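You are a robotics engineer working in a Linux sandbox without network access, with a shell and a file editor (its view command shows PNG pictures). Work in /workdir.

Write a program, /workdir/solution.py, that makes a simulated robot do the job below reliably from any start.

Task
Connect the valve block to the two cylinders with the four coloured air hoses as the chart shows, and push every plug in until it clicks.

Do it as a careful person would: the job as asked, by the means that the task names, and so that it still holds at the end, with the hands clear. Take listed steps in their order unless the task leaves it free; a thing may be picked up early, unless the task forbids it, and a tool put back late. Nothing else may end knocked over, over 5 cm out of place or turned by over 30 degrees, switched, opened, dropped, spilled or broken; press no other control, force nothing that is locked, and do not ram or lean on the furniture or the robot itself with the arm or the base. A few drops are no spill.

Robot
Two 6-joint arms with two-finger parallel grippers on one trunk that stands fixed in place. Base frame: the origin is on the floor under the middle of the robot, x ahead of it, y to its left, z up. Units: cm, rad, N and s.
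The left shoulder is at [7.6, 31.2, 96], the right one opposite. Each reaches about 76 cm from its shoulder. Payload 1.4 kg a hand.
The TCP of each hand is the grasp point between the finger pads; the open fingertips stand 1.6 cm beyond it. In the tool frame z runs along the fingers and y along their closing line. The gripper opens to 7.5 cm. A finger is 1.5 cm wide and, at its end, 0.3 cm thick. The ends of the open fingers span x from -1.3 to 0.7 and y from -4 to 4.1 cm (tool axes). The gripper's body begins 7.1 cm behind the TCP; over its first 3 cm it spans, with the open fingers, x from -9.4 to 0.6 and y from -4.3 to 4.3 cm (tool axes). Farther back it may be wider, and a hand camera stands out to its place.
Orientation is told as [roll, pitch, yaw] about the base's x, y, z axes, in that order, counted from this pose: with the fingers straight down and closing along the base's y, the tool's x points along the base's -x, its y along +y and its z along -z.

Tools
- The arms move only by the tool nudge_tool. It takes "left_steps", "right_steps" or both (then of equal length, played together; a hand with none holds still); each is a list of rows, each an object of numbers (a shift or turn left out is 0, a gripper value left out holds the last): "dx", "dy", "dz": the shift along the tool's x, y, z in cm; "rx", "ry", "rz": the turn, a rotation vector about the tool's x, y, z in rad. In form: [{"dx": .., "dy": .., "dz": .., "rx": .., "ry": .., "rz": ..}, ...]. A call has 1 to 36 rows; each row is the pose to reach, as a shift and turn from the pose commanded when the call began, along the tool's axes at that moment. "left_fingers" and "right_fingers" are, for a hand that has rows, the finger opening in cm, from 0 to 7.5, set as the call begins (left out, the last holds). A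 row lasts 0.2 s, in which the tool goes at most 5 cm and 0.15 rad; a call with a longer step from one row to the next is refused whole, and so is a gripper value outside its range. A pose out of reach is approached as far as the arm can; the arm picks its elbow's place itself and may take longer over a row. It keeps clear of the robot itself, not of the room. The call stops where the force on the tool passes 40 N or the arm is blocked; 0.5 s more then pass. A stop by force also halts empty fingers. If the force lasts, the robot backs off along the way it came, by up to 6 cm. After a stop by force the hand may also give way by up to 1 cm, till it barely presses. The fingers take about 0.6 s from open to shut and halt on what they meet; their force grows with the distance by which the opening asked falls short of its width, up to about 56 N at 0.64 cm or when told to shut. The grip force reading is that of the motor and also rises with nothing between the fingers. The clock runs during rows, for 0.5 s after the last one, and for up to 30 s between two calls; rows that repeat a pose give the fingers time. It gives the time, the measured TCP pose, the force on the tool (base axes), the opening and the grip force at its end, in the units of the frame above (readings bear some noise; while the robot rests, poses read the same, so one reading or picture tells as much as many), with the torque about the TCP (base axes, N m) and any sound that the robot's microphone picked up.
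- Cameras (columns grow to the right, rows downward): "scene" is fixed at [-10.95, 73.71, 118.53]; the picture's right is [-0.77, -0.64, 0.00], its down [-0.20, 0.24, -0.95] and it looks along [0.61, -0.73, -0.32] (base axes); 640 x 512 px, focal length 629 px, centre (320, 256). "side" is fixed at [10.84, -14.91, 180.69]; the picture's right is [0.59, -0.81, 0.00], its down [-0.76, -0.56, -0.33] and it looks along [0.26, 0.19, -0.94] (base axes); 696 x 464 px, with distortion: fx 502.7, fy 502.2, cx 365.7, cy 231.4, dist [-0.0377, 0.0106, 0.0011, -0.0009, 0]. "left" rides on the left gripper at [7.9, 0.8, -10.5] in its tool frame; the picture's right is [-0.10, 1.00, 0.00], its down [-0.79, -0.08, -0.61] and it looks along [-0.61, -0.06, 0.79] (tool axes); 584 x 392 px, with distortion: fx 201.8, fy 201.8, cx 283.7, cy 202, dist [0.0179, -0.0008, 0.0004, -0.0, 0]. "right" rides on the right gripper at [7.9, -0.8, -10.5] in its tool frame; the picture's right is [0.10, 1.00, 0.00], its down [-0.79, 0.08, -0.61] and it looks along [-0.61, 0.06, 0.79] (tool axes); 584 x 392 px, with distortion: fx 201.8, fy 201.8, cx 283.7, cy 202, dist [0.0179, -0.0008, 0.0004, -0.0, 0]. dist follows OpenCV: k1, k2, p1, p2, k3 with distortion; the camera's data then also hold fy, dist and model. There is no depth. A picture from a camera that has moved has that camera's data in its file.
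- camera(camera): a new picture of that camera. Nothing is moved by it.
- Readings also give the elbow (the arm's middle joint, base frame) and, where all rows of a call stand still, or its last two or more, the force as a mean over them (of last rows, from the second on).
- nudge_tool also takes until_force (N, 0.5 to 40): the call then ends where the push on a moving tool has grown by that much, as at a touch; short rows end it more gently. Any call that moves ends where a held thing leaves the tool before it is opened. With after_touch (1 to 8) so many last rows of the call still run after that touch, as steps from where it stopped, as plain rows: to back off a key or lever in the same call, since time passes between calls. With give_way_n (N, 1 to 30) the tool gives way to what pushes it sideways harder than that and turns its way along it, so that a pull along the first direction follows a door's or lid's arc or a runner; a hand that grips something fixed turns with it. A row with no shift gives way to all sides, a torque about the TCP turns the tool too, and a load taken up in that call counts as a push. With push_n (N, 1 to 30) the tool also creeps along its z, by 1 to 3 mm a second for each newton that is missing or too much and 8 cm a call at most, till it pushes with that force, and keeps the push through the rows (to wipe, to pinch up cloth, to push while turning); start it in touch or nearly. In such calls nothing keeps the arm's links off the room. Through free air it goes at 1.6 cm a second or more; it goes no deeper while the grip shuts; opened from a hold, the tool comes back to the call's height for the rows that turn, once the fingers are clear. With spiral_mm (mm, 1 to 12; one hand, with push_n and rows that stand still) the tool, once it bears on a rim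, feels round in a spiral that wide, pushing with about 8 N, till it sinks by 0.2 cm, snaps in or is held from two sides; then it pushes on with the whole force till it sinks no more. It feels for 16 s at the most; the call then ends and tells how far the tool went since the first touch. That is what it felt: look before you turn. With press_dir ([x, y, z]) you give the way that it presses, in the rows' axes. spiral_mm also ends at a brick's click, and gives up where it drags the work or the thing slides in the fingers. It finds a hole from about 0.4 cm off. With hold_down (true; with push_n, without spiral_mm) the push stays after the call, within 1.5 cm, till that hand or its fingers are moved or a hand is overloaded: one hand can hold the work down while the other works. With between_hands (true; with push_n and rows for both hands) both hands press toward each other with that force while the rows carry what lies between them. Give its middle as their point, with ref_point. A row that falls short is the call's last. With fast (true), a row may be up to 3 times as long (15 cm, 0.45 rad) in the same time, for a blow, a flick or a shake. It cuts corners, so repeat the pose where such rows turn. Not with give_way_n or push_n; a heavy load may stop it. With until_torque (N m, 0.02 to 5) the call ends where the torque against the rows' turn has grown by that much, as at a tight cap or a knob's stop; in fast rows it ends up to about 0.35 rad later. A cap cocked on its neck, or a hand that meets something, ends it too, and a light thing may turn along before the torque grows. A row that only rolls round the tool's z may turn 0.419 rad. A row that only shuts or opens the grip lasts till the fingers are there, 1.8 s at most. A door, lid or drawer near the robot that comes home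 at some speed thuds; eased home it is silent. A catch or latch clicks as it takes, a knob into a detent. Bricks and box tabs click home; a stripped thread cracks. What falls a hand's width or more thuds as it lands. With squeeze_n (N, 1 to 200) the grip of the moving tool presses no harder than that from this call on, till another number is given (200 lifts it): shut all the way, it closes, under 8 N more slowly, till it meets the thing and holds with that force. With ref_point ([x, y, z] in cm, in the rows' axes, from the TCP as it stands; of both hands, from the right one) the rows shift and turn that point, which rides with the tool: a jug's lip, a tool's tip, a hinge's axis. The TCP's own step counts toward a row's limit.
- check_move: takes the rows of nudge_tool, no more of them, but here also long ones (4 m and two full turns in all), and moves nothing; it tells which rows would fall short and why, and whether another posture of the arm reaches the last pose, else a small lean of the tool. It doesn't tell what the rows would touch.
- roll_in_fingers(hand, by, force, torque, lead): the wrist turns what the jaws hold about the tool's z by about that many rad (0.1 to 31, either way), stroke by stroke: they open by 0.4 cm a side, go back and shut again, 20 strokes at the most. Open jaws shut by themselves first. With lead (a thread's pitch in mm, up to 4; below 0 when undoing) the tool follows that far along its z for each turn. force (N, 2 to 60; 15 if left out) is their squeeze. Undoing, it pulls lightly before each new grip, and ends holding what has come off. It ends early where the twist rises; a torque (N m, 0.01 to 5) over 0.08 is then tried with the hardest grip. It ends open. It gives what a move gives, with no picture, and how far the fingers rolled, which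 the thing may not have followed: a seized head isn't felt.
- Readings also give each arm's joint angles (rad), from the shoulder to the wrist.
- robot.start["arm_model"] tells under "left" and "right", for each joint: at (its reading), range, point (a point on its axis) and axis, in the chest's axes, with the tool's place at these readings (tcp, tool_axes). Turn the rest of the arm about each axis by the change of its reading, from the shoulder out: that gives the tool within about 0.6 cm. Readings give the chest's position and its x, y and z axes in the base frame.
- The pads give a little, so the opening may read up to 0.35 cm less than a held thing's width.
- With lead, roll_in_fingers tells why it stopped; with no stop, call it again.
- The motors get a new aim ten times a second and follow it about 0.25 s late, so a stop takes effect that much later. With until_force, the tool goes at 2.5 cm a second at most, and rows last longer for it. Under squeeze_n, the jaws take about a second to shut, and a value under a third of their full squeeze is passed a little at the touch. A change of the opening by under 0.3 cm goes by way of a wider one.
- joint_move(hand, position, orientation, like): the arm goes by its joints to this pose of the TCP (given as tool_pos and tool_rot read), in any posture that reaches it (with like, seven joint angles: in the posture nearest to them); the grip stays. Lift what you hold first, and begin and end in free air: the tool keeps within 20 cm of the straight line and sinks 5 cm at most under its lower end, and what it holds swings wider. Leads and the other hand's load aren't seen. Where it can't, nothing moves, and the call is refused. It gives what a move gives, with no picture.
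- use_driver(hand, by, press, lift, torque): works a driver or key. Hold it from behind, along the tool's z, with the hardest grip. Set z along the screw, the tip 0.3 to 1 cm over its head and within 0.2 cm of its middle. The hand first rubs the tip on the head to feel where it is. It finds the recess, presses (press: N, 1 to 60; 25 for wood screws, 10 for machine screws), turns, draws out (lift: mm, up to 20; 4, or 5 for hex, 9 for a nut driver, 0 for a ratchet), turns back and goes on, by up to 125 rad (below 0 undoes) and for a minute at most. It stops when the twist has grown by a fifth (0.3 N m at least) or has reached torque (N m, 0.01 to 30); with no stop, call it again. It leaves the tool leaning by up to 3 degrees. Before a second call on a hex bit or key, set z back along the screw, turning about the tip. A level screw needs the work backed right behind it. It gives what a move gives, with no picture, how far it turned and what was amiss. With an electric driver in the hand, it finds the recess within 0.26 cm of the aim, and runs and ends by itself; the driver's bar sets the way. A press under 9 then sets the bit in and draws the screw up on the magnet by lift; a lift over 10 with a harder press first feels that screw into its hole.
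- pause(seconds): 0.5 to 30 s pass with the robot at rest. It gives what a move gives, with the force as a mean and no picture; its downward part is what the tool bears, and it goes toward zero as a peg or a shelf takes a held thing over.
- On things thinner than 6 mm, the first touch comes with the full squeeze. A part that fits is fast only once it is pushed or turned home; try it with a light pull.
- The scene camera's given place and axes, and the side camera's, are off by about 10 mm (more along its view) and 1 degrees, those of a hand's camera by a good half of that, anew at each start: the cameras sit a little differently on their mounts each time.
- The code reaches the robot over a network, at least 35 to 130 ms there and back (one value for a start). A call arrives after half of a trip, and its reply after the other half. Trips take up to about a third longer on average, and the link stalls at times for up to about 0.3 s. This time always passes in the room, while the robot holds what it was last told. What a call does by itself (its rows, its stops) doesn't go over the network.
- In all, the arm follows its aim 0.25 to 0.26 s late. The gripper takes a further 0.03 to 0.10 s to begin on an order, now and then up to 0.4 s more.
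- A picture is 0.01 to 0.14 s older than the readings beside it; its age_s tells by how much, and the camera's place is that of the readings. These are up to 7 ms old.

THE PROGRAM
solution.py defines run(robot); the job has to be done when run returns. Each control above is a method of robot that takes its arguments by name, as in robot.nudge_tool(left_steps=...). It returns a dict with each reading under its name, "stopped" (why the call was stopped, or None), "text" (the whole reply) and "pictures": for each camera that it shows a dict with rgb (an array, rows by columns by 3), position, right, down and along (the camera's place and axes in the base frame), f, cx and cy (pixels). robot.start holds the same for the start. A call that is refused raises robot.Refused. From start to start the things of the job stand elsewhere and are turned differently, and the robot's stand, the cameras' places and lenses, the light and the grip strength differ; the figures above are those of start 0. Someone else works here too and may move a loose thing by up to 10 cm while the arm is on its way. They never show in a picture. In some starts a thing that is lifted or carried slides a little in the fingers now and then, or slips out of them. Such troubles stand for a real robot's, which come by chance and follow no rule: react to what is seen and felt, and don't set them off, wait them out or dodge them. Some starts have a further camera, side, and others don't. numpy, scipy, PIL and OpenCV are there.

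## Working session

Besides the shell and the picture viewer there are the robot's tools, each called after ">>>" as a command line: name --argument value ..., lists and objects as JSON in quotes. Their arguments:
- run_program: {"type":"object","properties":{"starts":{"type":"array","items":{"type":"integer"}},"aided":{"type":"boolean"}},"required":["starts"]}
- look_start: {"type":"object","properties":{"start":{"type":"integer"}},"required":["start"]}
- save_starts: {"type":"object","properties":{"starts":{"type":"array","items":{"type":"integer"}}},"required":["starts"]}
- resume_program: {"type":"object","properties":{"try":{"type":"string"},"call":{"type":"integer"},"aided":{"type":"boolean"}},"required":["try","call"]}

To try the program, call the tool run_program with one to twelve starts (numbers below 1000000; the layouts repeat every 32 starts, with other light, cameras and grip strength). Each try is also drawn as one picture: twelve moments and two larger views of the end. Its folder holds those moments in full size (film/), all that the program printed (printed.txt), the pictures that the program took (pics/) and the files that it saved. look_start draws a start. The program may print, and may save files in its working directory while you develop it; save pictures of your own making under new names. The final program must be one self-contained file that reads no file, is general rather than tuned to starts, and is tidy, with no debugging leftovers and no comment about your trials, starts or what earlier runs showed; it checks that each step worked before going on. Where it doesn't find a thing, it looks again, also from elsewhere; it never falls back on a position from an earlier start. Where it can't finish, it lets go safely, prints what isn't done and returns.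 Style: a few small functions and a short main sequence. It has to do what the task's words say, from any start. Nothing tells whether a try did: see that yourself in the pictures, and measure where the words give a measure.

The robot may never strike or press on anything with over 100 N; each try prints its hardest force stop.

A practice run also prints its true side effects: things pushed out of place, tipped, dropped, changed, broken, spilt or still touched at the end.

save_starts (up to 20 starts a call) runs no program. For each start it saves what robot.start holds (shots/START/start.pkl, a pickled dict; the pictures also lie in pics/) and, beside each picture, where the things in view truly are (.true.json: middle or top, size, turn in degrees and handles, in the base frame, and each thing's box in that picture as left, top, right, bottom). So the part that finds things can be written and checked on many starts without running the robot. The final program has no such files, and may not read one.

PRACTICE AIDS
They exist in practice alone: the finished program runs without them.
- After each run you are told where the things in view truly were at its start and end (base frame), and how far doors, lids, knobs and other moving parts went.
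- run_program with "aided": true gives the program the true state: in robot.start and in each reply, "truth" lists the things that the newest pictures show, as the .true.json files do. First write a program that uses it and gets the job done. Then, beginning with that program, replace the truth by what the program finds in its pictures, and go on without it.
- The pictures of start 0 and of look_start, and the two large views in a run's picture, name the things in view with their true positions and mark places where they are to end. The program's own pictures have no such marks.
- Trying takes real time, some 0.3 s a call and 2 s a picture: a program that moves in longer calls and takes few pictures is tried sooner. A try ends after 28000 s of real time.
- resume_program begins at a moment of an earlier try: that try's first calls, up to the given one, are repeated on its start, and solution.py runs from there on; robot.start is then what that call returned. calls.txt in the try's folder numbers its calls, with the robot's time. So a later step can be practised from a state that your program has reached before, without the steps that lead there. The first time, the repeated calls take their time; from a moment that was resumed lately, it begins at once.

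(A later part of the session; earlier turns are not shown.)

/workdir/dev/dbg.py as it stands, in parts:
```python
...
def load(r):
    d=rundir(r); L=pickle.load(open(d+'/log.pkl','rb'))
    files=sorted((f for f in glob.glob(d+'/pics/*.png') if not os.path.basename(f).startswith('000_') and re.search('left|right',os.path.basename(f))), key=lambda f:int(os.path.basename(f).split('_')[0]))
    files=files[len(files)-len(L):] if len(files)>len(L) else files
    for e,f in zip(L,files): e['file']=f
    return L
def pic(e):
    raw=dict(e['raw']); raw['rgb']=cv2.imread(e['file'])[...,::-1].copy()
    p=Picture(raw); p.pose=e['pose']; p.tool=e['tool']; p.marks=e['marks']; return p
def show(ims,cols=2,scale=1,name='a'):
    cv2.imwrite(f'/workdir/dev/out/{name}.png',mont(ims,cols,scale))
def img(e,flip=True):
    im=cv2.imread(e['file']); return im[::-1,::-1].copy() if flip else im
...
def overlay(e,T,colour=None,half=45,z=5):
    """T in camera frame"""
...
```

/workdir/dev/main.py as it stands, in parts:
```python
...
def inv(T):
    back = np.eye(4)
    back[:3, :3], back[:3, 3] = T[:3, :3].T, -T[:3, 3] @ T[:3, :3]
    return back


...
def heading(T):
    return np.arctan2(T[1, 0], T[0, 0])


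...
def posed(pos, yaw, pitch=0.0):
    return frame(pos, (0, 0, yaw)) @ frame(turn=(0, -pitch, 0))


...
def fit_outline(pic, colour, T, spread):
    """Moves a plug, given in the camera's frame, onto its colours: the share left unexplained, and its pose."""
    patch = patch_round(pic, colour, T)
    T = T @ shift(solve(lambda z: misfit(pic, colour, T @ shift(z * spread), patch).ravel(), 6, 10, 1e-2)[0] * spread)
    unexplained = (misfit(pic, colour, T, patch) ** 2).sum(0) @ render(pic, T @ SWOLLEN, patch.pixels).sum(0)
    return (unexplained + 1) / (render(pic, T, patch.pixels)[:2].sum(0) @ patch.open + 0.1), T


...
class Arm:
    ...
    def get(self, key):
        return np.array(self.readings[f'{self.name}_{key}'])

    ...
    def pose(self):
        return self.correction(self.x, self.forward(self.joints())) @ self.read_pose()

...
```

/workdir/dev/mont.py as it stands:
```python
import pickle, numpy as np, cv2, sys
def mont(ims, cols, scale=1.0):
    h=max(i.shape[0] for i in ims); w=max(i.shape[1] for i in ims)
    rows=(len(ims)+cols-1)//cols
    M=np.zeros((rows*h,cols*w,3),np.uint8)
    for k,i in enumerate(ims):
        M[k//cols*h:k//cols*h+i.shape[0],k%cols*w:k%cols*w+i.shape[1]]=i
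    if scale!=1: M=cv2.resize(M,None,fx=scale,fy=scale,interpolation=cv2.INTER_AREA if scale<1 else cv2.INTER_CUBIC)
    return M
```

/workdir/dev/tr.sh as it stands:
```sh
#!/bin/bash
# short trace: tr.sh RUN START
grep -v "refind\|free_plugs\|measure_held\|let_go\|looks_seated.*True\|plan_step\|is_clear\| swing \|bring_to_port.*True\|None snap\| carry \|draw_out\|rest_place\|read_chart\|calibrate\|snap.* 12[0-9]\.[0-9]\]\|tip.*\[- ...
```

```bash
cd /workdir; awk '$1>=317 && $1<=331' runs/023_start23/trace.txt | cut -c1-170; echo ...; awk '$1>=405 && $1<=412' runs/023_start23/trace.txt | cut -c1-170; grep -n "^ *40[6-9]\|^ *41[01]" runs/023_start23/calls.txt | cut -c1-420; echo; dev/tr.sh 23 23 | grep -v "push from\|tip \|snap\|study" | tail -22 | cut -c1-150
```

```text
317   494    free_plugs  pic101/8 green -> [<-3.6 -10.6 0.78 y-13 p-5>] 
317   494   study  green -> [pic101/8 [<-3.6 -10.6 0.78 y-13 p-5>]] 
317   494  locate  green -> [pic101/8 [<-3.6 -10.6 0.78 y-13 p-5>]] 
317   494  plan_step  green pic101/8 [<-3.6 -10.6 0.78 y-13 p-5>] -> Plan(right <-3.6 -10.6 0.78 y-13 p-5> lean 0.75 turn False at -0.8,0.0 C) 
319   496   refind pic102/11 green <-3.6 -10.6 0.78 y-13 p-5> 1 -> <-3.7 -10.8 0.95 y-8 p-15> 
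321   499   let_go right -> None 
321   499  take  green Plan(right <-3.6 -10.6 0.78 y-13 p-5> lean 0.75 turn False at -0.8,0.0 C) -> False 
323   502    free_plugs  pic103/10 green -> [<-3.6 -10.7 0.55 y-11 p-6>] 
323   502   study  green -> [pic103/10 [<-3.6 -10.7 0.55 y-11 p-6>]] 
323   502  locate  green -> [pic103/10 [<-3.6 -10.7 0.55 y-11 p-6>]] 
323   502  plan_step  green pic103/10 [<-3.6 -10.7 0.55 y-11 p-6>] -> Plan(right <-3.6 -10.7 0.55 y-11 p-6> lean 0.75 turn False at -0.8,0.0 C) 
325   504   refind pic104/12 green <-3.6 -10.7 0.55 y-11 p-6> 1 -> <-3.2 -10.9 0.44 y-8 p-7> 
327   506   refind pic105/10 green <-3.2 -10.9 0.44 y-8 p-7> 1 -> None 
329   509   let_go right -> None 
329   509  take  green Plan(right <-3.6 -10.7 0.55 y-11 p-6> lean 0.75 turn False at -0.8,0.0 C) -> False 
331   511    free_plugs  pic106/10 green -> [<-3.6 -10.7 0.50 y-11 p-6>] 
331   511   study  green -> [pic106/10 [<-3.6 -10.7 0.50 y-11 p-6>]] 
331   511  locate  green -> [pic106/10 [<-3.6 -10.7 0.50 y-11 p-6>]] 
331   511  plan_step  green pic106/10 [<-3.6 -10.7 0.50 y-11 p-6>] -> Plan(right <-3.6 -10.3 0.90 y-6 p0> lean 0.30 turn False at -6.9,0.0 None) 
...
405   636   let_go right -> None 
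405   636  take  green Plan(right <-3.0 -11.5 0.90 y-12 p0> lean 0.41 turn False at -3.5,0.0 None) -> False 
407   638    free_plugs  pic120/11 green -> [<-2.6 -10.4 0.54 y-0 p-6>] 
407   638   study  green -> [pic120/11 [<-2.6 -10.4 0.54 y-0 p-6>]] 
407   638  locate  green -> [pic120/11 [<-2.6 -10.4 0.54 y-0 p-6>]] 
407   638  plan_step  green pic120/11 [<-2.6 -10.4 0.54 y-0 p-6>] -> Plan(right <-2.6 -10.3 0.90 y0 p0> lean 0.41 turn False at -3.8,0.0 None) 
410   644    !! ['take'] stopped in row 1 (right hand): the force on the tool passed its limit at 147 N (the readings are from after the stop); the commanded pose is now 
410   644  take  green Plan(right <-2.6 -10.3 0.90 y0 p0> lean 0.41 turn False at -3.8,0.0 None) -> True 
411   648  draw_out  Plan(right <-2.6 -10.3 0.90 y0 p0> lean 0.41 turn False at -3.8,0.0 None) -> None 
411   648   rest_place  green right <-3.8 0.0 0.50 y-157 p-26> -> <-4.6 -10.6 1.10 y0 p0> 
412   650   carry right <-8.4 -10.6 11.00 y-157 p-26> -> None 
406:406 638.1 s nudge_tool
407:407 638.2 s camera
408:408 640.8 s nudge_tool
409:409 643.0 s nudge_tool
410:410 643.9 s nudge_tool
411:411 648.3 s nudge_tool

625   990  take  green Plan(R <-2.4 -9.1 0.90 y12 p0> lean 0.55 at -4.1,0.0 None) -> True 
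630  1000  lay_down  green R <-4.1 0.0 0.50 y-157 p-34> -> None 
634  1005  locate  green -> [pic168/11 [<-3.2 -11.0 0.49 y-2 p-5>]] 
642  1014  take  green Plan(R <-3.2 -11.0 0.49 y-2 p-5> lean 0.75 at -0.5,0.0 C) -> False 
644  1016  locate  green -> [pic172/10 [<-3.3 -11.0 0.62 y-2 p-5>]] 
652  1024  take  green Plan(R <-3.3 -11.0 0.62 y-2 p-5> lean 0.75 at -0.5,0.0 C) -> False 
654  1026  locate  green -> [pic176/11 [<-3.2 -11.0 0.55 y-2 p-5>]] 
659  1036  take  green Plan(R <-3.3 -11.2 0.90 y-6 p0> lean 0.30 at -4.2,0.0 None) -> False 
661  1038  locate  green -> [pic177/12 [<-3.1 -10.8 0.41 y-2 p-5>]] 
664  1044  take  green Plan(R <-3.1 -11.0 0.90 y-6 p0> lean 0.30 at -8.1,0.0 None) -> True 
669  1053  lay_down  green R <-8.1 0.0 0.50 y180 p-17> -> None 
673  1058  locate  green -> [pic179/10 [<-2.6 -10.1 0.50 y3 p-6>]] 
678  1067  take  green Plan(R <-2.6 -10.1 0.90 y0 p0> lean 0.45 at -3.8,0.0 None) -> False 
680  1069  locate  green -> [pic180/12 [<-2.6 -9.9 0.50 y4 p-5>]] 
685  1078  take  green Plan(R <-2.6 -10.1 0.90 y0 p0> lean 0.45 at -3.9,0.0 None) -> False 
687  1080  locate  green -> [pic181/11 [<-2.5 -9.8 0.22 y6 p-7>]] 
690  1087  take  green Plan(R <-2.5 -9.7 0.90 y6 p0> lean 0.55 at -3.9,0.0 None) -> True 
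695  1096  lay_down  green R <-3.9 0.0 0.50 y-157 p-34> -> None 
699  1102  locate  green -> [pic183/11 [<-3.0 -10.9 0.54 y-1 p-7>]] 
708  1109  take  green Plan(R <-3.0 -10.9 0.54 y-1 p-7> lean 0.75 at -0.8,0.0 C) -> True 
720  1130  plug_in  green R C -> True 
725  1140 inspect  -> None 
```

```bash
cd /workdir/dev; cat > q.py <<'E'
from dbg import *
L=load((23,23))
show([img(L[k]) for k in (101,102,104,105,120,121)],2,1.3)
E
python3 q.py
```

```text
(no output)
```

View /workdir/dev/out/a.png

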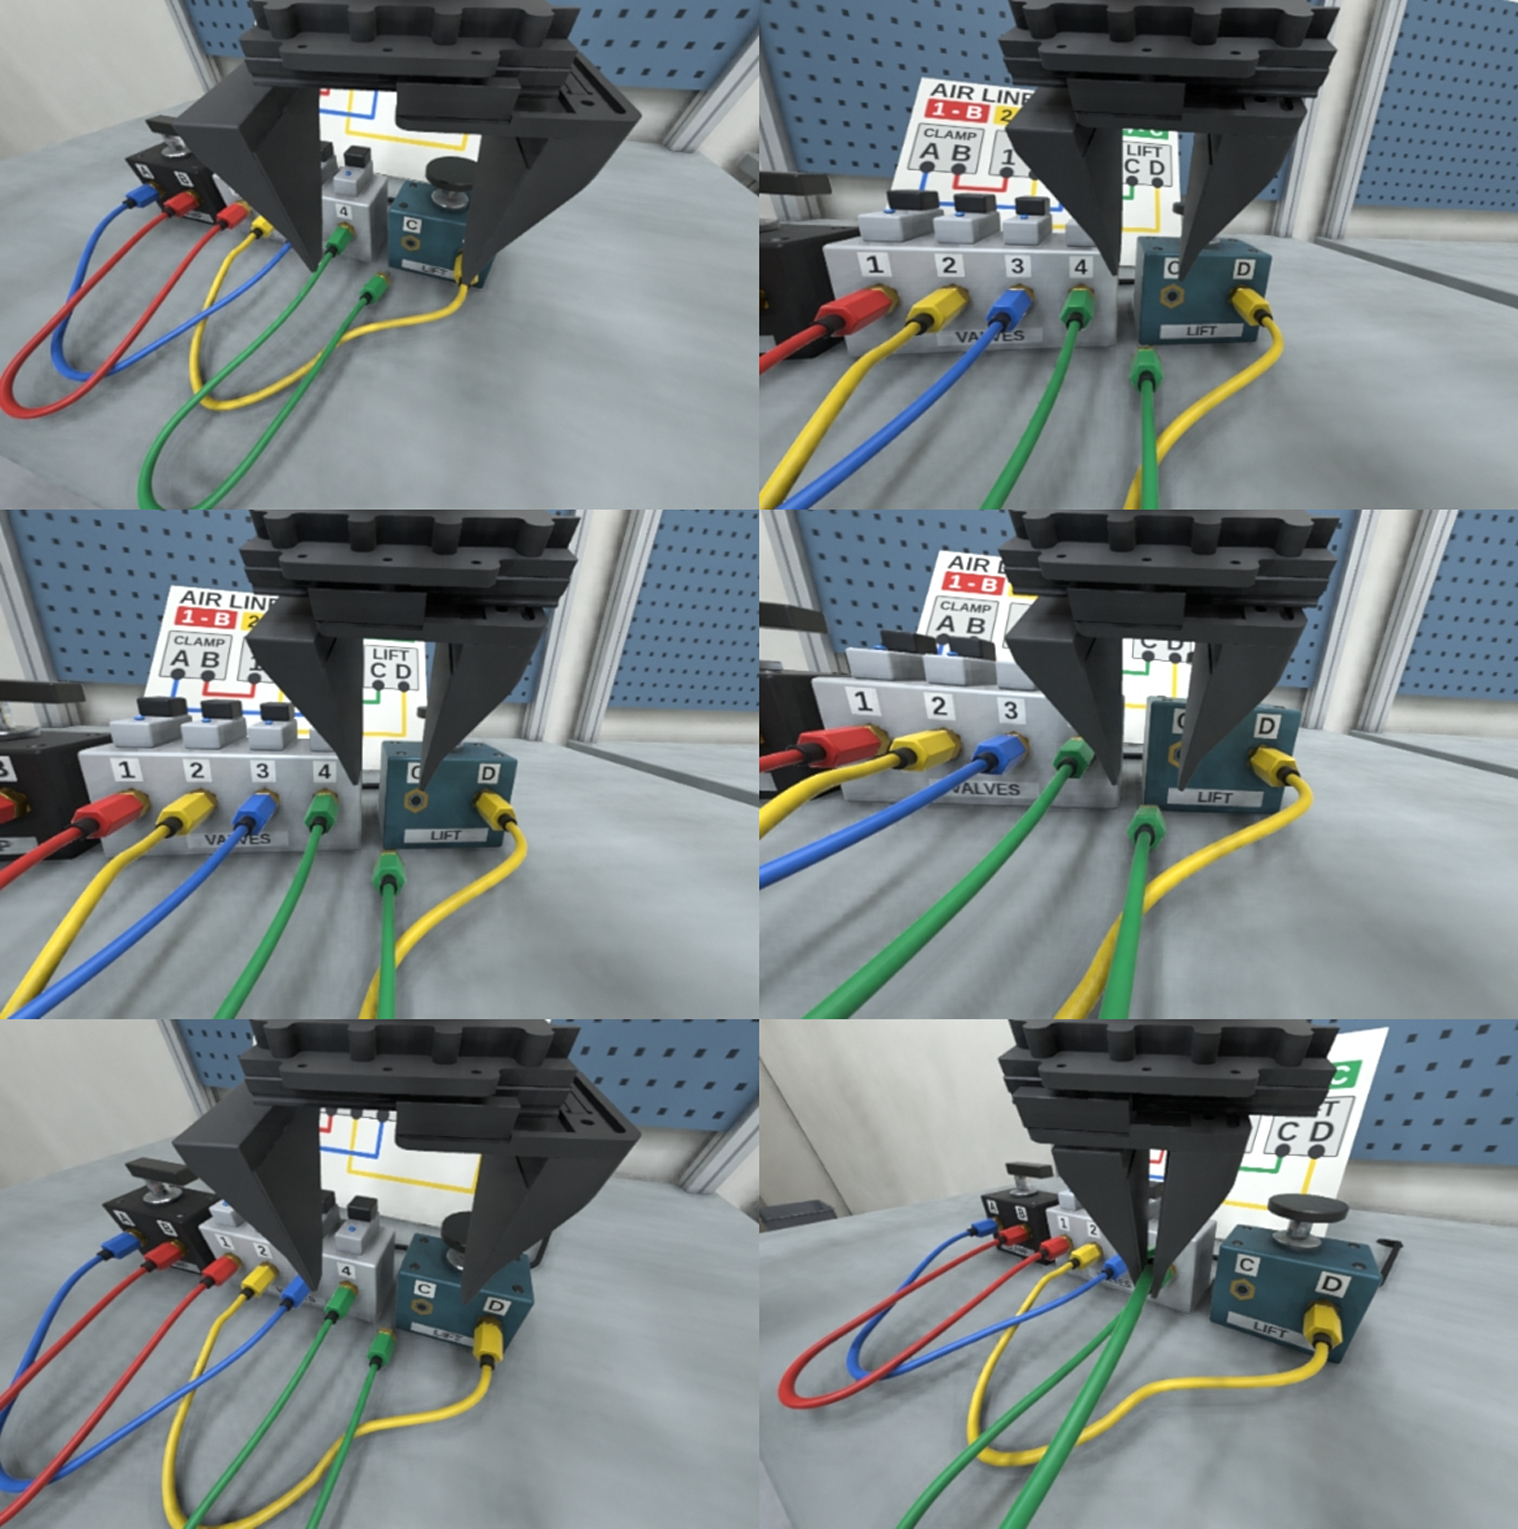

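```bash
cd /workdir/dev; cat > q.py <<'E'
from dbg import *
L=load((23,23))
ims=[]
for k,g in ((102,(-3.6,-10.6,0.78,-13,-5)),(104,(-3.6,-10.7,0.55,-11,-6)),(105,(-3.2,-10.9,0.44,-8,-7))):
    e=L[k]; p=pic(e); print([ (t['centre'],t.get('tilt'),t.get('turn')) for t in e['truth'] if t['name']=='green plug'], e['x'][:4])
    plug=posed(g[:3],np.radians(g[3]),np.radians(g[4]))
    err,T=fit_outline(p,'green',inv(p.pose)@plug,np.r_[1,1,.4,.1,.1,.3])
    W=p.pose@T; print(k,err,W[:3,3],np.degrees(heading(W)),np.degrees(np.arcsin(W[2,0])))
    ims+=overlay(e,T,'green',40,5)
show(ims,6,0.7)
print([t for t in L[102]['truth'] if t['name']=='green plug'])
E
python3 q.py; awk '$1>=110 && $1<=122' ../runs/023_start6/trace.txt | cut -c1-170;  grep -n "^ *11[5-8] " ../runs/023_start6/calls.txt
```

```text
[([46.9, -8.3, 78.5], 91, None), ([44.4, -12.9, 75.2], 74, None)] [47.78 -1.38  0.    0.05]
102 0.2543402303126518 [ -3.32 -10.9    0.6 ] -9.279043103047583 -13.506092073162131
[([46.9, -8.3, 78.5], 91, None), ([44.4, -12.9, 75.2], 74, None)] [47.78 -1.38  0.    0.03]
104 0.35222360222624055 [ -3.29 -10.93   0.53] -7.737612324767752 -8.97981614649786
[([46.9, -8.3, 78.5], 91, None), ([44.4, -12.9, 75.2], 74, None)] [47.78 -1.38  0.    0.03]
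105 0.5503285811525068 [ -2.59 -10.91   0.25] -8.929763822744032 -1.560703894128755
[{'name': 'green plug', 'centre': [46.9, -8.3, 78.5], 'size': [1.8, 2.1, 5.4], 'yaw': -21.0, 'tilt': 91, 'foot_top_z': [77.5, 79.4]}, {'name': 'green plug', 'centre': [44.4, -12.9, 75.2], 'size': [1.8, 2.1, 5.4], 'yaw': -173.0, 'tilt': 74, 'foot_top_z': [73.5, 76.9]}]
110   172    free_plugs  pic36/17 blue -> [<-4.2 -31.1 0.67 y-1 p0> <-3.9 -23.3 0.59 y3 p1>] 
110   172   study  blue -> [pic36/17 [<-4.2 -31.1 0.67 y-1 p0> <-3.9 -23.3 0.59 y3 p1>]] 
110   172  locate  blue -> [pic36/17 [<-4.2 -31.1 0.67 y-1 p0> <-3.9 -23.3 0.59 y3 p1>]] 
110   172   is_clear pic36/17 <-4.2 -31.1 0.67 y-1 p0> -> True 
110   172  plan_step  blue pic36/17 [<-4.2 -31.1 0.67 y-1 p0> <-3.9 -23.3 0.59 y3 p1>] -> Plan(right <-4.2 -31.1 0.67 y-1 p0> lean 0.65 turn False at -0.5,0.0 3) 
112   175   refind pic37/12 blue <-4.2 -31.1 0.67 y-1 p0> 1 -> <-4.4 -31.1 0.90 y-1 p-1> 
114   176   refind pic38/11 blue <-4.4 -31.1 0.90 y-1 p-1> 1 -> <-4.3 -31.2 0.84 y-1 p-0> 
116   178   refind pic39/7 blue <-4.3 -31.2 0.84 y-1 p0> 0 -> <-4.1 -31.2 0.73 y-1 p0> 
117   179    !! ['take'] stopped in row 3 (right hand): the force on the tool passed its limit at 40 N (the readings are from after the stop); the commanded pose is now t
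119   182   let_go right -> None 
119   182  take  blue Plan(right <-4.2 -31.1 0.67 y-1 p0> lean 0.65 turn False at -0.5,0.0 3) -> False 
121   184    free_plugs  pic40/19 blue -> [<-4.1 -31.1 0.63 y-0 p-0> <-3.9 -23.4 0.64 y4 p-0>] 
121   184   study  blue -> [pic40/19 [<-4.1 -31.1 0.63 y-0 p-0> <-3.9 -23.4 0.64 y4 p-0>]] 
121   184  locate  blue -> [pic40/19 [<-4.1 -31.1 0.63 y-0 p-0> <-3.9 -23.4 0.64 y4 p-0>]] 
121   184   is_clear pic40/19 <-4.1 -31.1 0.63 y-0 p-0> -> True 
121   184  plan_step  blue pic40/19 [<-4.1 -31.1 0.63 y-0 p-0> <-3.9 -23.4 0.64 y4 p-0>] -> Plan(right <-4.1 -31.1 0.63 y-0 p-0> lean 0.65 turn False at -0.5,0.0 3) 
115:115 177.5 s nudge_tool
116:116 177.6 s camera
117:117 179.2 s nudge_tool
118:118 180.4 s nudge_tool
```

View /workdir/dev/out/a.png

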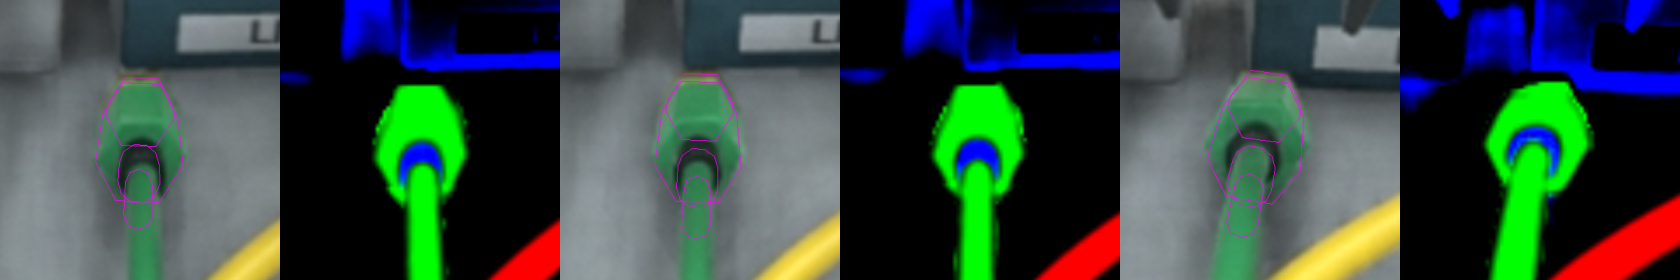

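```bash
cd /workdir
cat > solution.py <<'E'
def run(robot):
    print({k: v for k, v in robot.start.items() if k.startswith('right_')})
    for c in ('right', 'scene', 'side'):
        try: robot.camera(camera=c)
        except Exception as e: print(e)
    for w in (2.2, 1.5, 1.0, 0.6, 0.3, 0.0):
        r = robot.nudge_tool(right_steps=[{}] * 2, right_fingers=w)
        print(w, r['stopped'], r['right_tool_pos'], r['right_force'], r['right_grip_width'], r['right_grasp_force'])
        robot.camera(camera='right')
E
```

```text
(no output)
```

>>> resume_program --try "023_start23" --call 409

```text
start 23: the program ran to its end; ended at 651 s after 15 calls; force stops 0; side effects: al green hose is still touched; picture: runs/024_start23/film.png
truly, at the start (base frame, cm): red air hose middle [55.3, -39.1, 74.8]; red plug middle [67.4, -35.8, 74.9], turned 21.0 degrees; red plug middle [66.9, -41.9, 74.9], turned 17.0 degrees; yellow air hose middle [55.0, 19.4, 74.9]; yellow plug middle [60.9, 16.7, 74.9], turned -168.0 degrees; yellow plug middle [62.1, 10.7, 74.9], turned 9.0 degrees; blue air hose middle [46.4, -36.6, 74.4]; blue plug middle [55.9, -28.8, 74.9], turned 23.0 degrees; blue plug middle [58.4, -34.4, 74.9], turned 26.0 degrees; green air hose middle [37.9, 46.8, 74.4]; green plug middle [49.9, 44.2, 74.9], turned -27.0 degrees; green plug middle [47.1, 38.7, 74.9], turned -25.0 degrees
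truly, at the end (base frame, cm): red air hose middle [35.2, 6.7, 77.5]; red plug middle [46.9, 11.2, 78.5], turned -91.0 degrees; red plug middle [46.9, 4.3, 78.5], turned -103.0 degrees; yellow air hose middle [37.1, -8.5, 76.5]; yellow plug middle [46.9, 0.1, 78.5], turned -82.0 degrees; yellow plug middle [46.8, -20.8, 78.5], turned -84.0 degrees; blue air hose middle [36.1, 6.3, 77.1]; blue plug middle [46.9, 16.8, 78.5], turned -87.0 degrees; blue plug middle [46.9, -4.1, 78.5], turned -139.0 degrees; green air hose middle [34.6, -10.7, 76.8]; green plug middle [46.9, -8.3, 78.5], turned -34.0 degrees; green plug middle [45.4, -10.6, 75.2], turned -149.0 degrees; air line chart middle [77.0, -0.8, 87.3], turned -91.0 degrees
{'right_tool_pos': [41.65, -12.18, 75.69], 'right_tool_rot': [-0.031, -0.452, 0.461], 'right_force': [1.5, 0.6, 2.6], 'right_ft_torque': [0.04, 0.07, -0.02], 'right_grip_width': 3.02, 'right_grasp_force': 0.0, 'right_joint angles': [0.478, 0.583, 0.0, 2.07, 0.037, 1.611, 0.016], 'right_elbow': [20.95, -22.26, 117.76]}
2.2 None [41.71, -12.11, 75.68] [-0.4, 0.1, -1.0] 2.13 0.0
1.5 None [41.7, -12.12, 75.69] [0.6, -1.0, 1.7] 1.47 0.0
1.0 None [41.7, -12.12, 75.68] [-0.4, -0.9, 0.8] 0.92 0.6
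0.6 None [41.69, -12.1, 75.67] [0.3, -1.1, 1.8] 0.62 0.5
0.3 None [41.69, -12.09, 75.68] [0.9, 0.5, 2.3] 0.47 23.1
0.0 None [41.72, -12.08, 75.68] [0.0, 0.6, 1.2] 0.39 60.2
```

```bash
cd /workdir; ls runs/024_start23/pics | tail -12; python3 - <<'E'
import sys,glob,cv2; sys.path.insert(0,'dev')
from mont import mont
fs=sorted(glob.glob('runs/024_start23/pics/*.png'))[-9:]
ims=[cv2.imread(f) for f in fs]
ims=[(im[::-1,::-1][120:330,170:430].copy() if 'right' in f else cv2.resize(im,(260,210))) for im,f in zip(ims,fs)]
cv2.imwrite('dev/out/a.png',mont(ims,3,1.8))
E
cat > solution.py <<'E'
def run(robot):
    r = robot.nudge_tool(right_steps=[{}] * 3, right_fingers=0)
    print(r['text'])
    robot.camera(camera='right')
E
```

```text
463_right.json
463_right.png
465_right.json
465_right.png
467_right.json
467_right.png
469_right.json
469_right.png
471_right.json
471_right.png
473_right.json
473_right.png
```

View /workdir/dev/out/a.png

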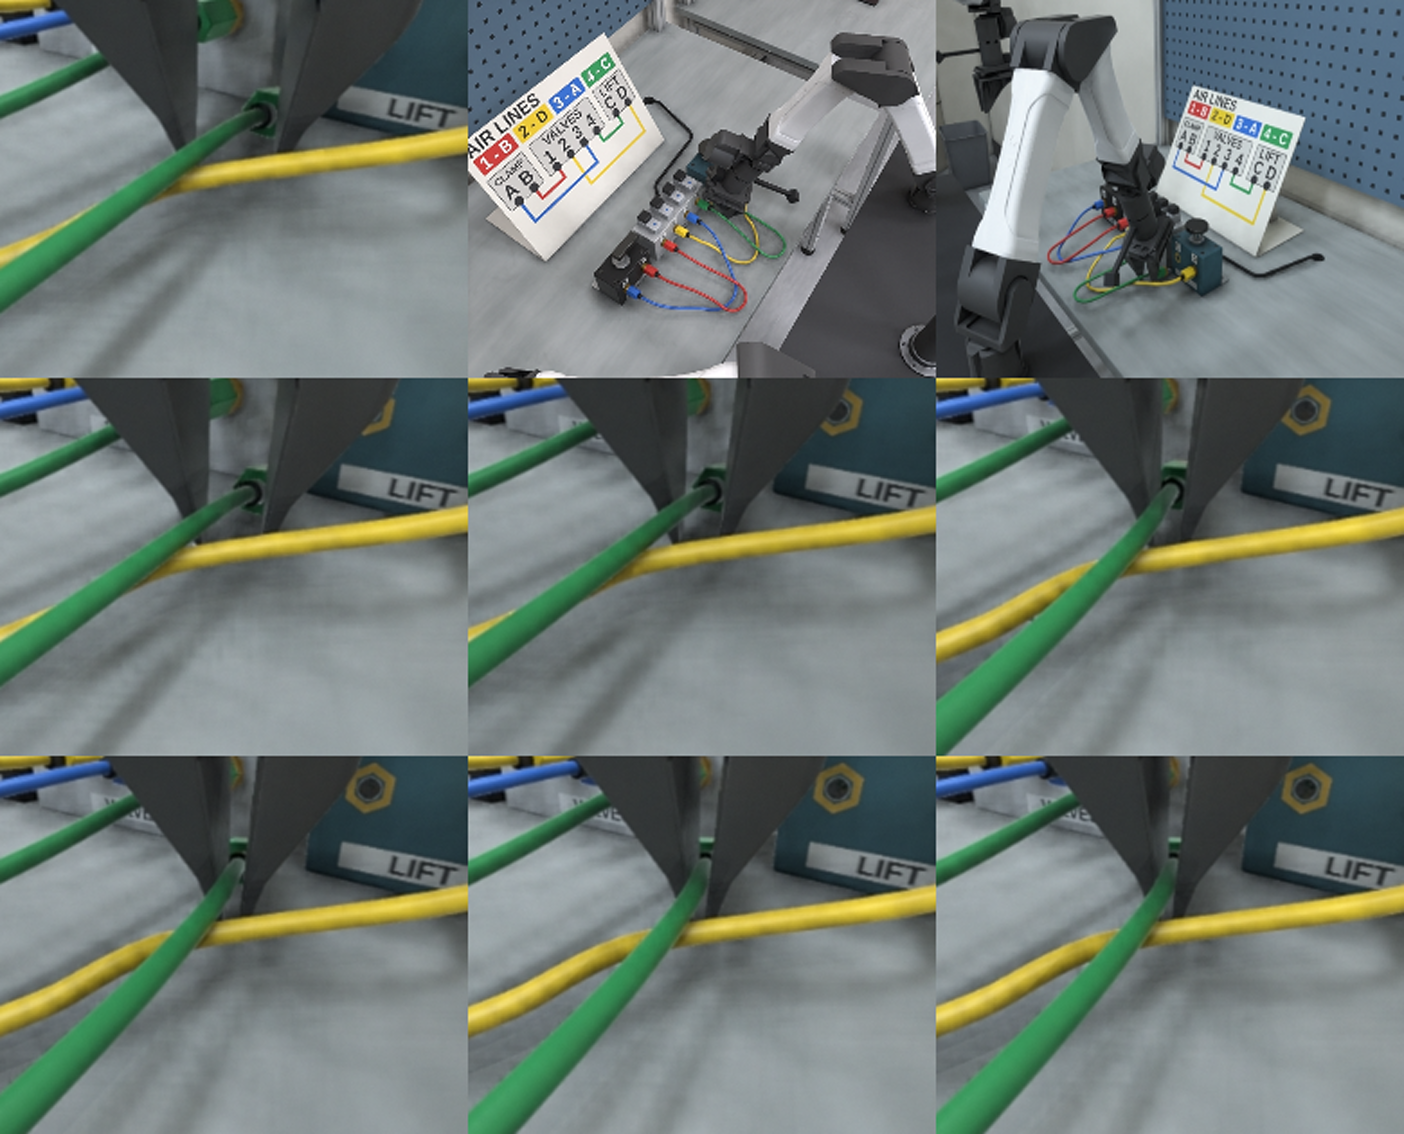

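>>> resume_program --try "023_start23" --call 409

```text
start 23: the program ran to its end; ended at 644 s after 2 calls; force stops 1, the hardest at 147 N; side effects: al green hose b is still touched; al green hose is still touched; picture: runs/025_start23/film.png
truly, at the start (base frame, cm): red air hose middle [55.3, -39.1, 74.8]; red plug middle [67.4, -35.8, 74.9], turned 21.0 degrees; red plug middle [66.9, -41.9, 74.9], turned 17.0 degrees; yellow air hose middle [55.0, 19.4, 74.9]; yellow plug middle [60.9, 16.7, 74.9], turned -168.0 degrees; yellow plug middle [62.1, 10.7, 74.9], turned 9.0 degrees; blue air hose middle [46.4, -36.6, 74.4]; blue plug middle [55.9, -28.8, 74.9], turned 23.0 degrees; blue plug middle [58.4, -34.4, 74.9], turned 26.0 degrees; green air hose middle [37.9, 46.8, 74.4]; green plug middle [49.9, 44.2, 74.9], turned -27.0 degrees; green plug middle [47.1, 38.7, 74.9], turned -25.0 degrees
truly, at the end (base frame, cm): red air hose middle [35.2, 6.7, 77.5]; red plug middle [46.9, 11.2, 78.5], turned -91.0 degrees; red plug middle [46.9, 4.3, 78.5], turned -103.0 degrees; yellow air hose middle [37.1, -8.4, 76.5]; yellow plug middle [46.9, 0.1, 78.5], turned -82.0 degrees; yellow plug middle [46.8, -20.8, 78.5], turned -82.0 degrees; blue air hose middle [36.1, 6.3, 77.1]; blue plug middle [46.9, 16.8, 78.5], turned -87.0 degrees; blue plug middle [46.9, -4.1, 78.5], turned -139.0 degrees; green air hose middle [34.3, -10.3, 76.9]; green plug middle [46.9, -8.3, 78.5], turned -20.0 degrees; green plug middle [45.5, -10.1, 75.2], turned -88.0 degrees; air line chart middle [77.0, -0.8, 87.3], turned -91.0 degrees
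time: 643.9
left_tool_pos: [27.63, 45.86, 99.16]
left_tool_rot: [-0.005, -0.016, 0.009]
left_force: [-1.3, -0.7, 0.1]
left_mean force: [-0.14, -0.37, -0.25]
left_ft_torque: [-0.03, 0.0, -0.03]
left_grip_width: 3.14
left_grasp_force: 0.1
left_joint angles: [-0.555, 0.117, 0.0, 1.655, 1.361, 1.559, -0.545]
left_elbow: [10.18, 32.9, 122.17]
right_tool_pos: [42.02, -11.6, 76.03]
right_tool_rot: [-0.014, -0.482, 0.461]
right_force: [-1.4, -1.4, 3.7]
right_mean force: [-6.31, -0.06, 1.54]
right_ft_torque: [0.1, -0.13, -0.09]
right_grip_width: 0.35
right_grasp_force: 59.9
right_joint angles: [0.48, 0.576, 0.0, 2.073, 0.01, 1.595, 0.017]
right_elbow: [20.52, -22.32, 118.28]
right joints allow a turn about the tool's z of: [2.094, -2.094]
chest position: [-0.03, -0.0, 96.01]
chest axes: [[1.0, 0.0, 0.0001], [0.0, 1.0, 0.0], [-0.0001, 0.0, 1.0]]
stops so far: 1, the hardest at 147 N
stopped in row 1 (right hand): the force on the tool passed its limit at 147 N (the readings are from after the stop); the commanded pose is now the measured one
```

```bash
cd /workdir; cat > solution.py <<'E'
def run(robot):
    for s, n in ((6, 1), (200, 3)):
        r = robot.nudge_tool(right_steps=[{}] * n, right_fingers=0, squeeze_n=s)
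        print(s, r['time'], r['stopped'], r['right_tool_pos'], r['right_force'], r['right_grip_width'], r['right_grasp_force'])
    r = robot.nudge_tool(right_steps=[{}] * 1, right_fingers=3.1)
    print(s, r['time'], r['stopped'], r['right_tool_pos'], r['right_force'], r['right_grip_width'], r['right_grasp_force'])
E
```

```text
(no output)
```

>>> resume_program --try "023_start23" --call 409

```text
start 23: the program ran to its end; ended at 647 s after 3 calls; force stops 0; side effects: al green hose is still touched; picture: runs/026_start23/film.png
truly, at the start (base frame, cm): red air hose middle [55.3, -39.1, 74.8]; red plug middle [67.4, -35.8, 74.9], turned 21.0 degrees; red plug middle [66.9, -41.9, 74.9], turned 17.0 degrees; yellow air hose middle [55.0, 19.4, 74.9]; yellow plug middle [60.9, 16.7, 74.9], turned -168.0 degrees; yellow plug middle [62.1, 10.7, 74.9], turned 9.0 degrees; blue air hose middle [46.4, -36.6, 74.4]; blue plug middle [55.9, -28.8, 74.9], turned 23.0 degrees; blue plug middle [58.4, -34.4, 74.9], turned 26.0 degrees; green air hose middle [37.9, 46.8, 74.4]; green plug middle [49.9, 44.2, 74.9], turned -27.0 degrees; green plug middle [47.1, 38.7, 74.9], turned -25.0 degrees
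truly, at the end (base frame, cm): red air hose middle [35.2, 6.7, 77.5]; red plug middle [46.9, 11.2, 78.5], turned -91.0 degrees; red plug middle [46.9, 4.3, 78.5], turned -103.0 degrees; yellow air hose middle [37.2, -8.5, 76.5]; yellow plug middle [46.9, 0.1, 78.5], turned -82.0 degrees; yellow plug middle [46.8, -20.8, 78.5], turned -83.0 degrees; blue air hose middle [36.1, 6.3, 77.1]; blue plug middle [46.9, 16.8, 78.5], turned -87.0 degrees; blue plug middle [46.9, -4.1, 78.5], turned -139.0 degrees; green air hose middle [34.6, -10.5, 76.8]; green plug middle [46.9, -8.3, 78.5], turned -34.0 degrees; green plug middle [45.5, -10.6, 75.2], turned -148.0 degrees; air line chart middle [77.0, -0.8, 87.3], turned -91.0 degrees
6 645.2 None [41.66, -12.08, 75.67] [-0.1, -1.1, 1.9] 0.52 7.2
200 646.4 None [41.67, -12.08, 75.67] [0.6, 0.2, 1.8] 0.52 7.5
200 647.3 None [41.68, -12.07, 75.68] [0.8, 0.0, 1.3] 3.14 0.0
```

```bash
cd /workdir; cat > solution.py <<'E'
def run(robot):
    def g(w, n=1, **k):
        if w is not None: k['right_fingers'] = w
        r = robot.nudge_tool(right_steps=[{}] * n, **k)
        print(w, n, k, r['time'], r['stopped'], r['right_force'], r['right_grip_width'], r['right_grasp_force'])
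    g(0, 1, squeeze_n=6); g(0, 1, squeeze_n=100); g(None, 4); g(3.1)
    g(0, 1, squeeze_n=6); g(None, 1, squeeze_n=200); g(None, 4); g(0); g(3.1)
    g(0, 1, squeeze_n=6); g(0, 1, squeeze_n=55); g(None, 4); g(3.1)
    g(0, 1, squeeze_n=25); g(0, 1, squeeze_n=200); g(None, 4); g(3.1)
E
```

```text
(no output)
```

>>> resume_program --try "023_start23" --call 409

```text
start 23: the program ran to its end; ended at 666 s after 17 calls; force stops 0; side effects: al green hose is still touched; picture: runs/027_start23/film.png
truly, at the start (base frame, cm): red air hose middle [55.3, -39.1, 74.8]; red plug middle [67.4, -35.8, 74.9], turned 21.0 degrees; red plug middle [66.9, -41.9, 74.9], turned 17.0 degrees; yellow air hose middle [55.0, 19.4, 74.9]; yellow plug middle [60.9, 16.7, 74.9], turned -168.0 degrees; yellow plug middle [62.1, 10.7, 74.9], turned 9.0 degrees; blue air hose middle [46.4, -36.6, 74.4]; blue plug middle [55.9, -28.8, 74.9], turned 23.0 degrees; blue plug middle [58.4, -34.4, 74.9], turned 26.0 degrees; green air hose middle [37.9, 46.8, 74.4]; green plug middle [49.9, 44.2, 74.9], turned -27.0 degrees; green plug middle [47.1, 38.7, 74.9], turned -25.0 degrees
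truly, at the end (base frame, cm): red air hose middle [35.2, 6.7, 77.5]; red plug middle [46.9, 11.2, 78.5], turned -91.0 degrees; red plug middle [46.9, 4.3, 78.5], turned -103.0 degrees; yellow air hose middle [37.1, -8.5, 76.5]; yellow plug middle [46.9, 0.1, 78.5], turned -82.0 degrees; yellow plug middle [46.8, -20.8, 78.5], turned -83.0 degrees; blue air hose middle [36.1, 6.3, 77.1]; blue plug middle [46.9, 16.8, 78.5], turned -87.0 degrees; blue plug middle [46.9, -4.1, 78.5], turned -139.0 degrees; green air hose middle [34.7, -10.7, 76.9]; green plug middle [46.9, -8.3, 78.5], turned -49.0 degrees; green plug middle [45.5, -10.5, 75.2], turned -157.0 degrees; air line chart middle [77.0, -0.8, 87.3], turned -91.0 degrees
0 1 {'squeeze_n': 6, 'right_fingers': 0} 645.2 None [-0.1, -1.1, 1.9] 0.52 7.2
0 1 {'squeeze_n': 100, 'right_fingers': 0} 646.0 None [0.6, 0.2, 1.7] 0.52 7.5
None 4 {} 647.3 None [0.6, -0.2, 2.4] 0.52 7.5
3.1 1 {'right_fingers': 3.1} 648.3 None [-0.1, 0.0, 1.1] 3.16 0.1
0 1 {'squeeze_n': 6, 'right_fingers': 0} 650.5 None [-1.6, -1.1, 1.0] 0.52 4.2
None 1 {'squeeze_n': 200} 651.8 None [-0.2, -0.1, 0.9] 0.41 60.3
None 4 {} 653.2 None [-0.1, -0.3, 1.0] 0.41 60.2
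0 1 {'right_fingers': 0} 653.9 None [-1.1, -1.5, 1.9] 0.41 60.2
3.1 1 {'right_fingers': 3.1} 654.9 None [0.9, -0.4, 1.1] 3.08 0.0
0 1 {'squeeze_n': 6, 'right_fingers': 0} 657.1 None [-0.6, -0.3, 3.2] 0.5 8.3
0 1 {'squeeze_n': 55, 'right_fingers': 0} 657.9 None [-0.2, 0.2, 1.7] 0.5 8.5
None 4 {} 659.2 None [0.9, 1.1, 2.2] 0.5 8.5
3.1 1 {'right_fingers': 3.1} 660.2 None [0.6, 0.0, 0.5] 3.13 0.2
0 1 {'squeeze_n': 25, 'right_fingers': 0} 662.6 None [-0.6, -0.9, 2.0] 0.46 28.3
0 1 {'squeeze_n': 200, 'right_fingers': 0} 663.9 None [-2.1, -1.1, 2.2] 0.37 60.6
None 4 {} 665.3 None [-1.3, -0.7, 2.7] 0.37 59.9
3.1 1 {'right_fingers': 3.1} 666.2 None [0.0, -1.3, 0.7] 3.07 0.1
```

```bash
cd /workdir
dev/tr.sh 23 16 | grep -v "push from\|tip \|snap\|study" | cut -c1-130 | head -95
```

```text
 39    52  locate  yellow -> [pic17/12 [<5.0 24.2 0.85 y16 p1> <3.4 30.3 0.86 y15 p1>]] 
 48    60  take  yellow Plan(L <3.4 30.3 0.86 y15 p1> lean 0.65 at -0.5,0.0 2) -> True 
 65    94  plug_in  yellow L 2 -> True 
 70   104  locate  yellow -> [pic26/18 [<-7.5 -10.3 0.81 y-37 p2>]] 
 79   113  take  yellow Plan(R <-7.5 -10.3 0.81 y-37 p2> lean 0.65 at -0.5,0.0 D) -> True 
 91   134  plug_in  yellow R D -> True 
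 95   139  locate  blue -> [pic34/4 [<8.9 -30.1 0.62 y33 p-0> <6.1 -25.1 0.57 y31 p0>]] 
 98   145  take  blue Plan(R <6.0 -25.0 0.90 y30 p0> lean 0.30 at -10.9,0.0 None) -> True 
106   165  lay_down  blue R <-10.9 0.0 0.50 y180 p-17> -> None 
110   170  locate  blue -> [pic36/15 [<-4.1 -30.2 0.57 y12 p1> <-13.5 -35.3 1.02 y20 p2>]] 
113   176  take  blue Plan(R <-4.1 -30.7 0.90 y6 p0> lean 0.30 at -10.9,0.0 None) -> True 
118   191    !! ['swing'] None thud, thud
121   194  lay_down  blue R <-10.9 0.0 0.50 y180 p-17> -> None 
127   201  locate  blue -> [pic39/16 [<-8.9 -24.9 0.93 y-88 p0> <-2.8 -15.2 0.72 y37 p-3>]] 
130   208  take  blue Plan(R <-1.7 -16.8 0.90 y30 p0> lean 0.30 at -13.2,0.0 None) -> True 
135   217  lay_down  blue R <-13.2 0.0 0.50 y180 p-17> -> None 
139   222  locate  blue -> [pic41/11 [<-9.5 -30.8 1.22 y-78 p-1> <-5.4 -19.2 0.67 y55 p-0>]] 
148   232  take  blue Plan(R <-9.5 -30.8 1.22 y-78 p-1> lean 0.65 at -0.5,0.0 3) -> True 
165   266  plug_in  blue R 3 -> True 
188   297  locate  blue -> [pic59/17 [<-1.4 3.6 1.04 y80 p1>]] 
192   309  take  blue Plan(R <-5.5 6.5 0.90 y66 p0> lean 0.30 at -13.1,0.0 None) -> True 
196   320    !! ['lay_down'] stopped in row 5 (R hand): the arm was blocked; the commanded pose is now the measured one None
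196   320 MISHAP in lay_down
200   324  locate  blue -> [pic61/10 [<-2.4 2.2 0.96 y64 p0>]] 
205   347  take  blue Plan(R <-13.4 0.1 0.90 y132 p0> lean 0.00 at -10.8,0.0 None) -> True 
209   357    !! ['lay_down'] stopped in row 6 (R hand): the arm was blocked; the commanded pose is now the measured one None
209   357 MISHAP in lay_down
213   362  locate  blue -> [pic63/16 [<-2.4 1.7 0.66 y68 p-1>]] 
218   373  take  blue Plan(R <-2.6 1.8 0.90 y72 p0> lean 0.60 at -8.6,0.0 None) -> False 
236   393  locate  blue -> [pic72/18 [<-2.9 2.2 0.21 y66 p-3>]] 
239   401  take  blue Plan(R <-2.8 2.2 0.90 y66 p0> lean 0.45 at -8.4,0.0 None) -> True 
244   412  lay_down  blue R <-8.4 0.0 0.50 y180 p-26> -> None 
249   423  locate  blue -> [pic74/14 [<-13.6 4.2 1.46 y118 p-18>]] 
258   439  take  blue Plan(R <-13.6 4.2 1.46 y118 p-18> lean 0.30 at -0.3,0.0 None) -> True 
263   450  lay_down  blue R <-0.3 0.0 0.70 y180 p-17> -> None 
268   456  locate  blue -> [pic79/8 [<-9.7 5.9 1.93 y82 p-16>]] 
273   467  take  blue Plan(R <-9.7 5.9 1.93 y82 p-16> lean 0.30 at -0.3,0.0 None) -> False 
275   470  locate  blue -> [pic81/17 [<-9.0 6.2 0.67 y88 p-7>]] 
279   478  take  blue Plan(R <-9.0 6.2 0.67 y88 p-7> lean 0.30 at -0.3,0.0 None) -> False 
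281   481  locate  blue -> [pic83/17 [<-9.0 6.2 0.59 y87 p-8>]] 
287   492  take  blue Plan(R <-9.0 6.2 0.59 y87 p-8> lean 0.30 at -0.3,0.0 None) -> False 
289   496  locate  blue -> [pic86/18 [<-9.1 6.2 0.77 y87 p-7>]] 
293   504  take  blue Plan(R <-9.1 6.2 0.77 y87 p-7> lean 0.60 at -0.5,0.0 None) -> False 
295   507  locate  blue -> [pic88/17 [<-9.1 6.2 0.73 y86 p-8>]] 
299   515  take  blue Plan(R <-9.1 6.2 0.73 y86 p-8> lean 0.75 at -0.5,0.0 None) -> False 
301   518  locate  blue -> [pic90/17 [<-9.0 6.2 0.66 y87 p-8>]] 
307   527  take  blue Plan(R <-9.0 6.2 0.66 y87 p-8> lean 0.28 at -0.3,-0.1 None) -> False 
309   531  locate  blue -> [pic93/16 [<-9.1 6.2 0.72 y87 p-7>]] 
315   540  take  blue Plan(R <-9.1 6.2 0.72 y87 p-7> lean 0.28 at -0.3,-0.1 None) -> False 
321   549  locate  red -> [pic96/2 [<6.9 -26.1 0.67 y22 p-1>]] 
330   558  take  red Plan(R <6.9 -26.1 0.67 y22 p-1> lean 0.65 at -0.5,0.0 1) -> True 
349   598  plug_in  red R 1 -> True 
354   607  locate  red -> [pic108/16 [<-9.0 20.6 0.86 y39 p2>]] 
363   616  take  red Plan(L <-9.0 20.6 0.86 y39 p2> lean 0.65 at -0.5,0.0 B) -> True 
375   637  plug_in  red L B -> True 
379   644  locate  green -> [pic116/6 [<-4.0 44.5 0.71 y-12 p1> <-5.3 38.4 0.78 y-11 p0>]] 
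388   652  take  green Plan(L <-4.0 44.5 0.71 y-12 p1> lean 0.65 at -0.5,0.0 4) -> True 
405   688  plug_in  green L 4 -> True 
410   699  locate  green -> [pic125/10 [<-3.4 -13.7 0.69 y-13 p0>]] 
419   707  take  green Plan(R <-3.4 -13.7 0.69 y-13 p0> lean 0.75 at -0.5,0.0 C) -> True 
431   728  plug_in  green R C -> True 
436   738 inspect  -> None 
438   740  locate  blue -> [pic134/8 [<-9.2 6.3 1.15 y90 p-3>]] 
445   754  take  blue Plan(R <-9.2 6.3 1.15 y90 p-3> lean 0.30 at -0.3,0.0 None) -> False 
447   758  locate  blue -> [pic137/12 [<-9.1 6.7 0.77 y92 p-5>]] 
453   767  take  blue Plan(R <-9.1 6.7 0.77 y92 p-5> lean 0.30 at -0.3,0.0 None) -> False 
455   771  locate  blue -> [pic140/11 [<-8.8 6.7 0.58 y88 p-6>]] 
459   778  take  blue Plan(R <-8.8 6.7 0.58 y88 p-6> lean 0.60 at -0.5,0.0 None) -> False 
461   782  locate  blue -> [pic142/11 [<-8.8 6.7 0.62 y88 p-6>]] 
465   789  take  blue Plan(R <-8.8 6.7 0.62 y88 p-6> lean 0.75 at -0.5,0.0 None) -> False 
467   792  locate  blue -> [pic144/11 [<-8.8 6.7 0.63 y88 p-6>]] 
473   801  take  blue Plan(R <-8.8 6.7 0.63 y88 p-6> lean 0.00 at -0.1,-0.0 None) -> False 
475   802  locate  blue -> [pic147/5 [<-9.6 6.5 0.65 y74 p-4>]] 
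481   811  take  blue Plan(R <-9.6 6.5 0.65 y74 p-4> lean 0.30 at -0.3,0.0 None) -> False 
483   814  locate  blue -> [pic150/11 [<-8.9 6.6 0.68 y90 p-7>]] 
489   823  take  blue Plan(R <-8.9 6.6 0.68 y90 p-7> lean 0.14 at -0.2,-0.1 None) -> False 
491   827  locate  blue -> [pic153/10 [<-8.6 6.6 0.56 y86 p-6>]] 
502   846  take  blue Plan(L <-8.6 6.6 0.56 y86 p-6> lean 0.28 at -0.3,0.1 None) -> False 
504   850  locate  blue -> [pic157/7 [<-9.5 6.5 1.04 y85 p-2>]] 
509   861  take  blue Plan(R <-9.5 6.5 1.04 y85 p-2> lean 0.00 at -0.1,0.0 None) -> False 
524   881  locate  blue -> [pic165/8 [<-9.4 6.5 0.99 y86 p-2>]] 
529   893  take  blue Plan(R <-9.4 6.5 0.99 y86 p-2> lean 0.75 at -0.5,0.0 None) -> False 
544   913  locate  blue -> [pic173/8 [<-9.5 6.5 1.08 y86 p-2>]] 
549   924  take  blue Plan(R <-9.5 6.5 1.08 y86 p-2> lean 0.28 at -0.3,-0.1 None) -> False 
564   945  locate  blue -> [pic181/9 [<-9.5 6.5 0.99 y86 p-1>]] 
569   956  take  blue Plan(R <-9.5 6.5 0.99 y86 p-1> lean 0.28 at -0.3,-0.1 None) -> False 
584   976  locate  blue -> [pic189/9 [<-9.5 6.5 1.04 y86 p-2>]] 
590   985  take  blue Plan(L <-9.5 6.5 1.04 y86 p-2> lean 0.41 at -0.3,0.1 None) -> False 
592   988  locate  blue -> [pic192/8 [<-9.5 6.5 1.02 y86 p-1>]] 
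599  1001  take  blue Plan(R <-9.5 6.5 1.02 y86 p-1> lean 0.55 at -0.4,0.2 None) -> False 
614  1020  locate  blue -> [pic201/8 [<-9.5 6.5 1.09 y86 p-2>]] 
618  1028  take  blue Plan(L <-9.5 6.5 1.09 y86 p-2> lean 0.00 at -0.1,0.0 None) -> False 
620  1031  locate  blue -> [pic203/7 [<-9.5 6.5 1.01 y86 p-1>]] 
624  1038  take  blue Plan(L <-9.5 6.5 1.01 y86 p-1> lean 0.00 at -0.1,0.0 None) -> False 
626  1042 inspect  -> None 
```

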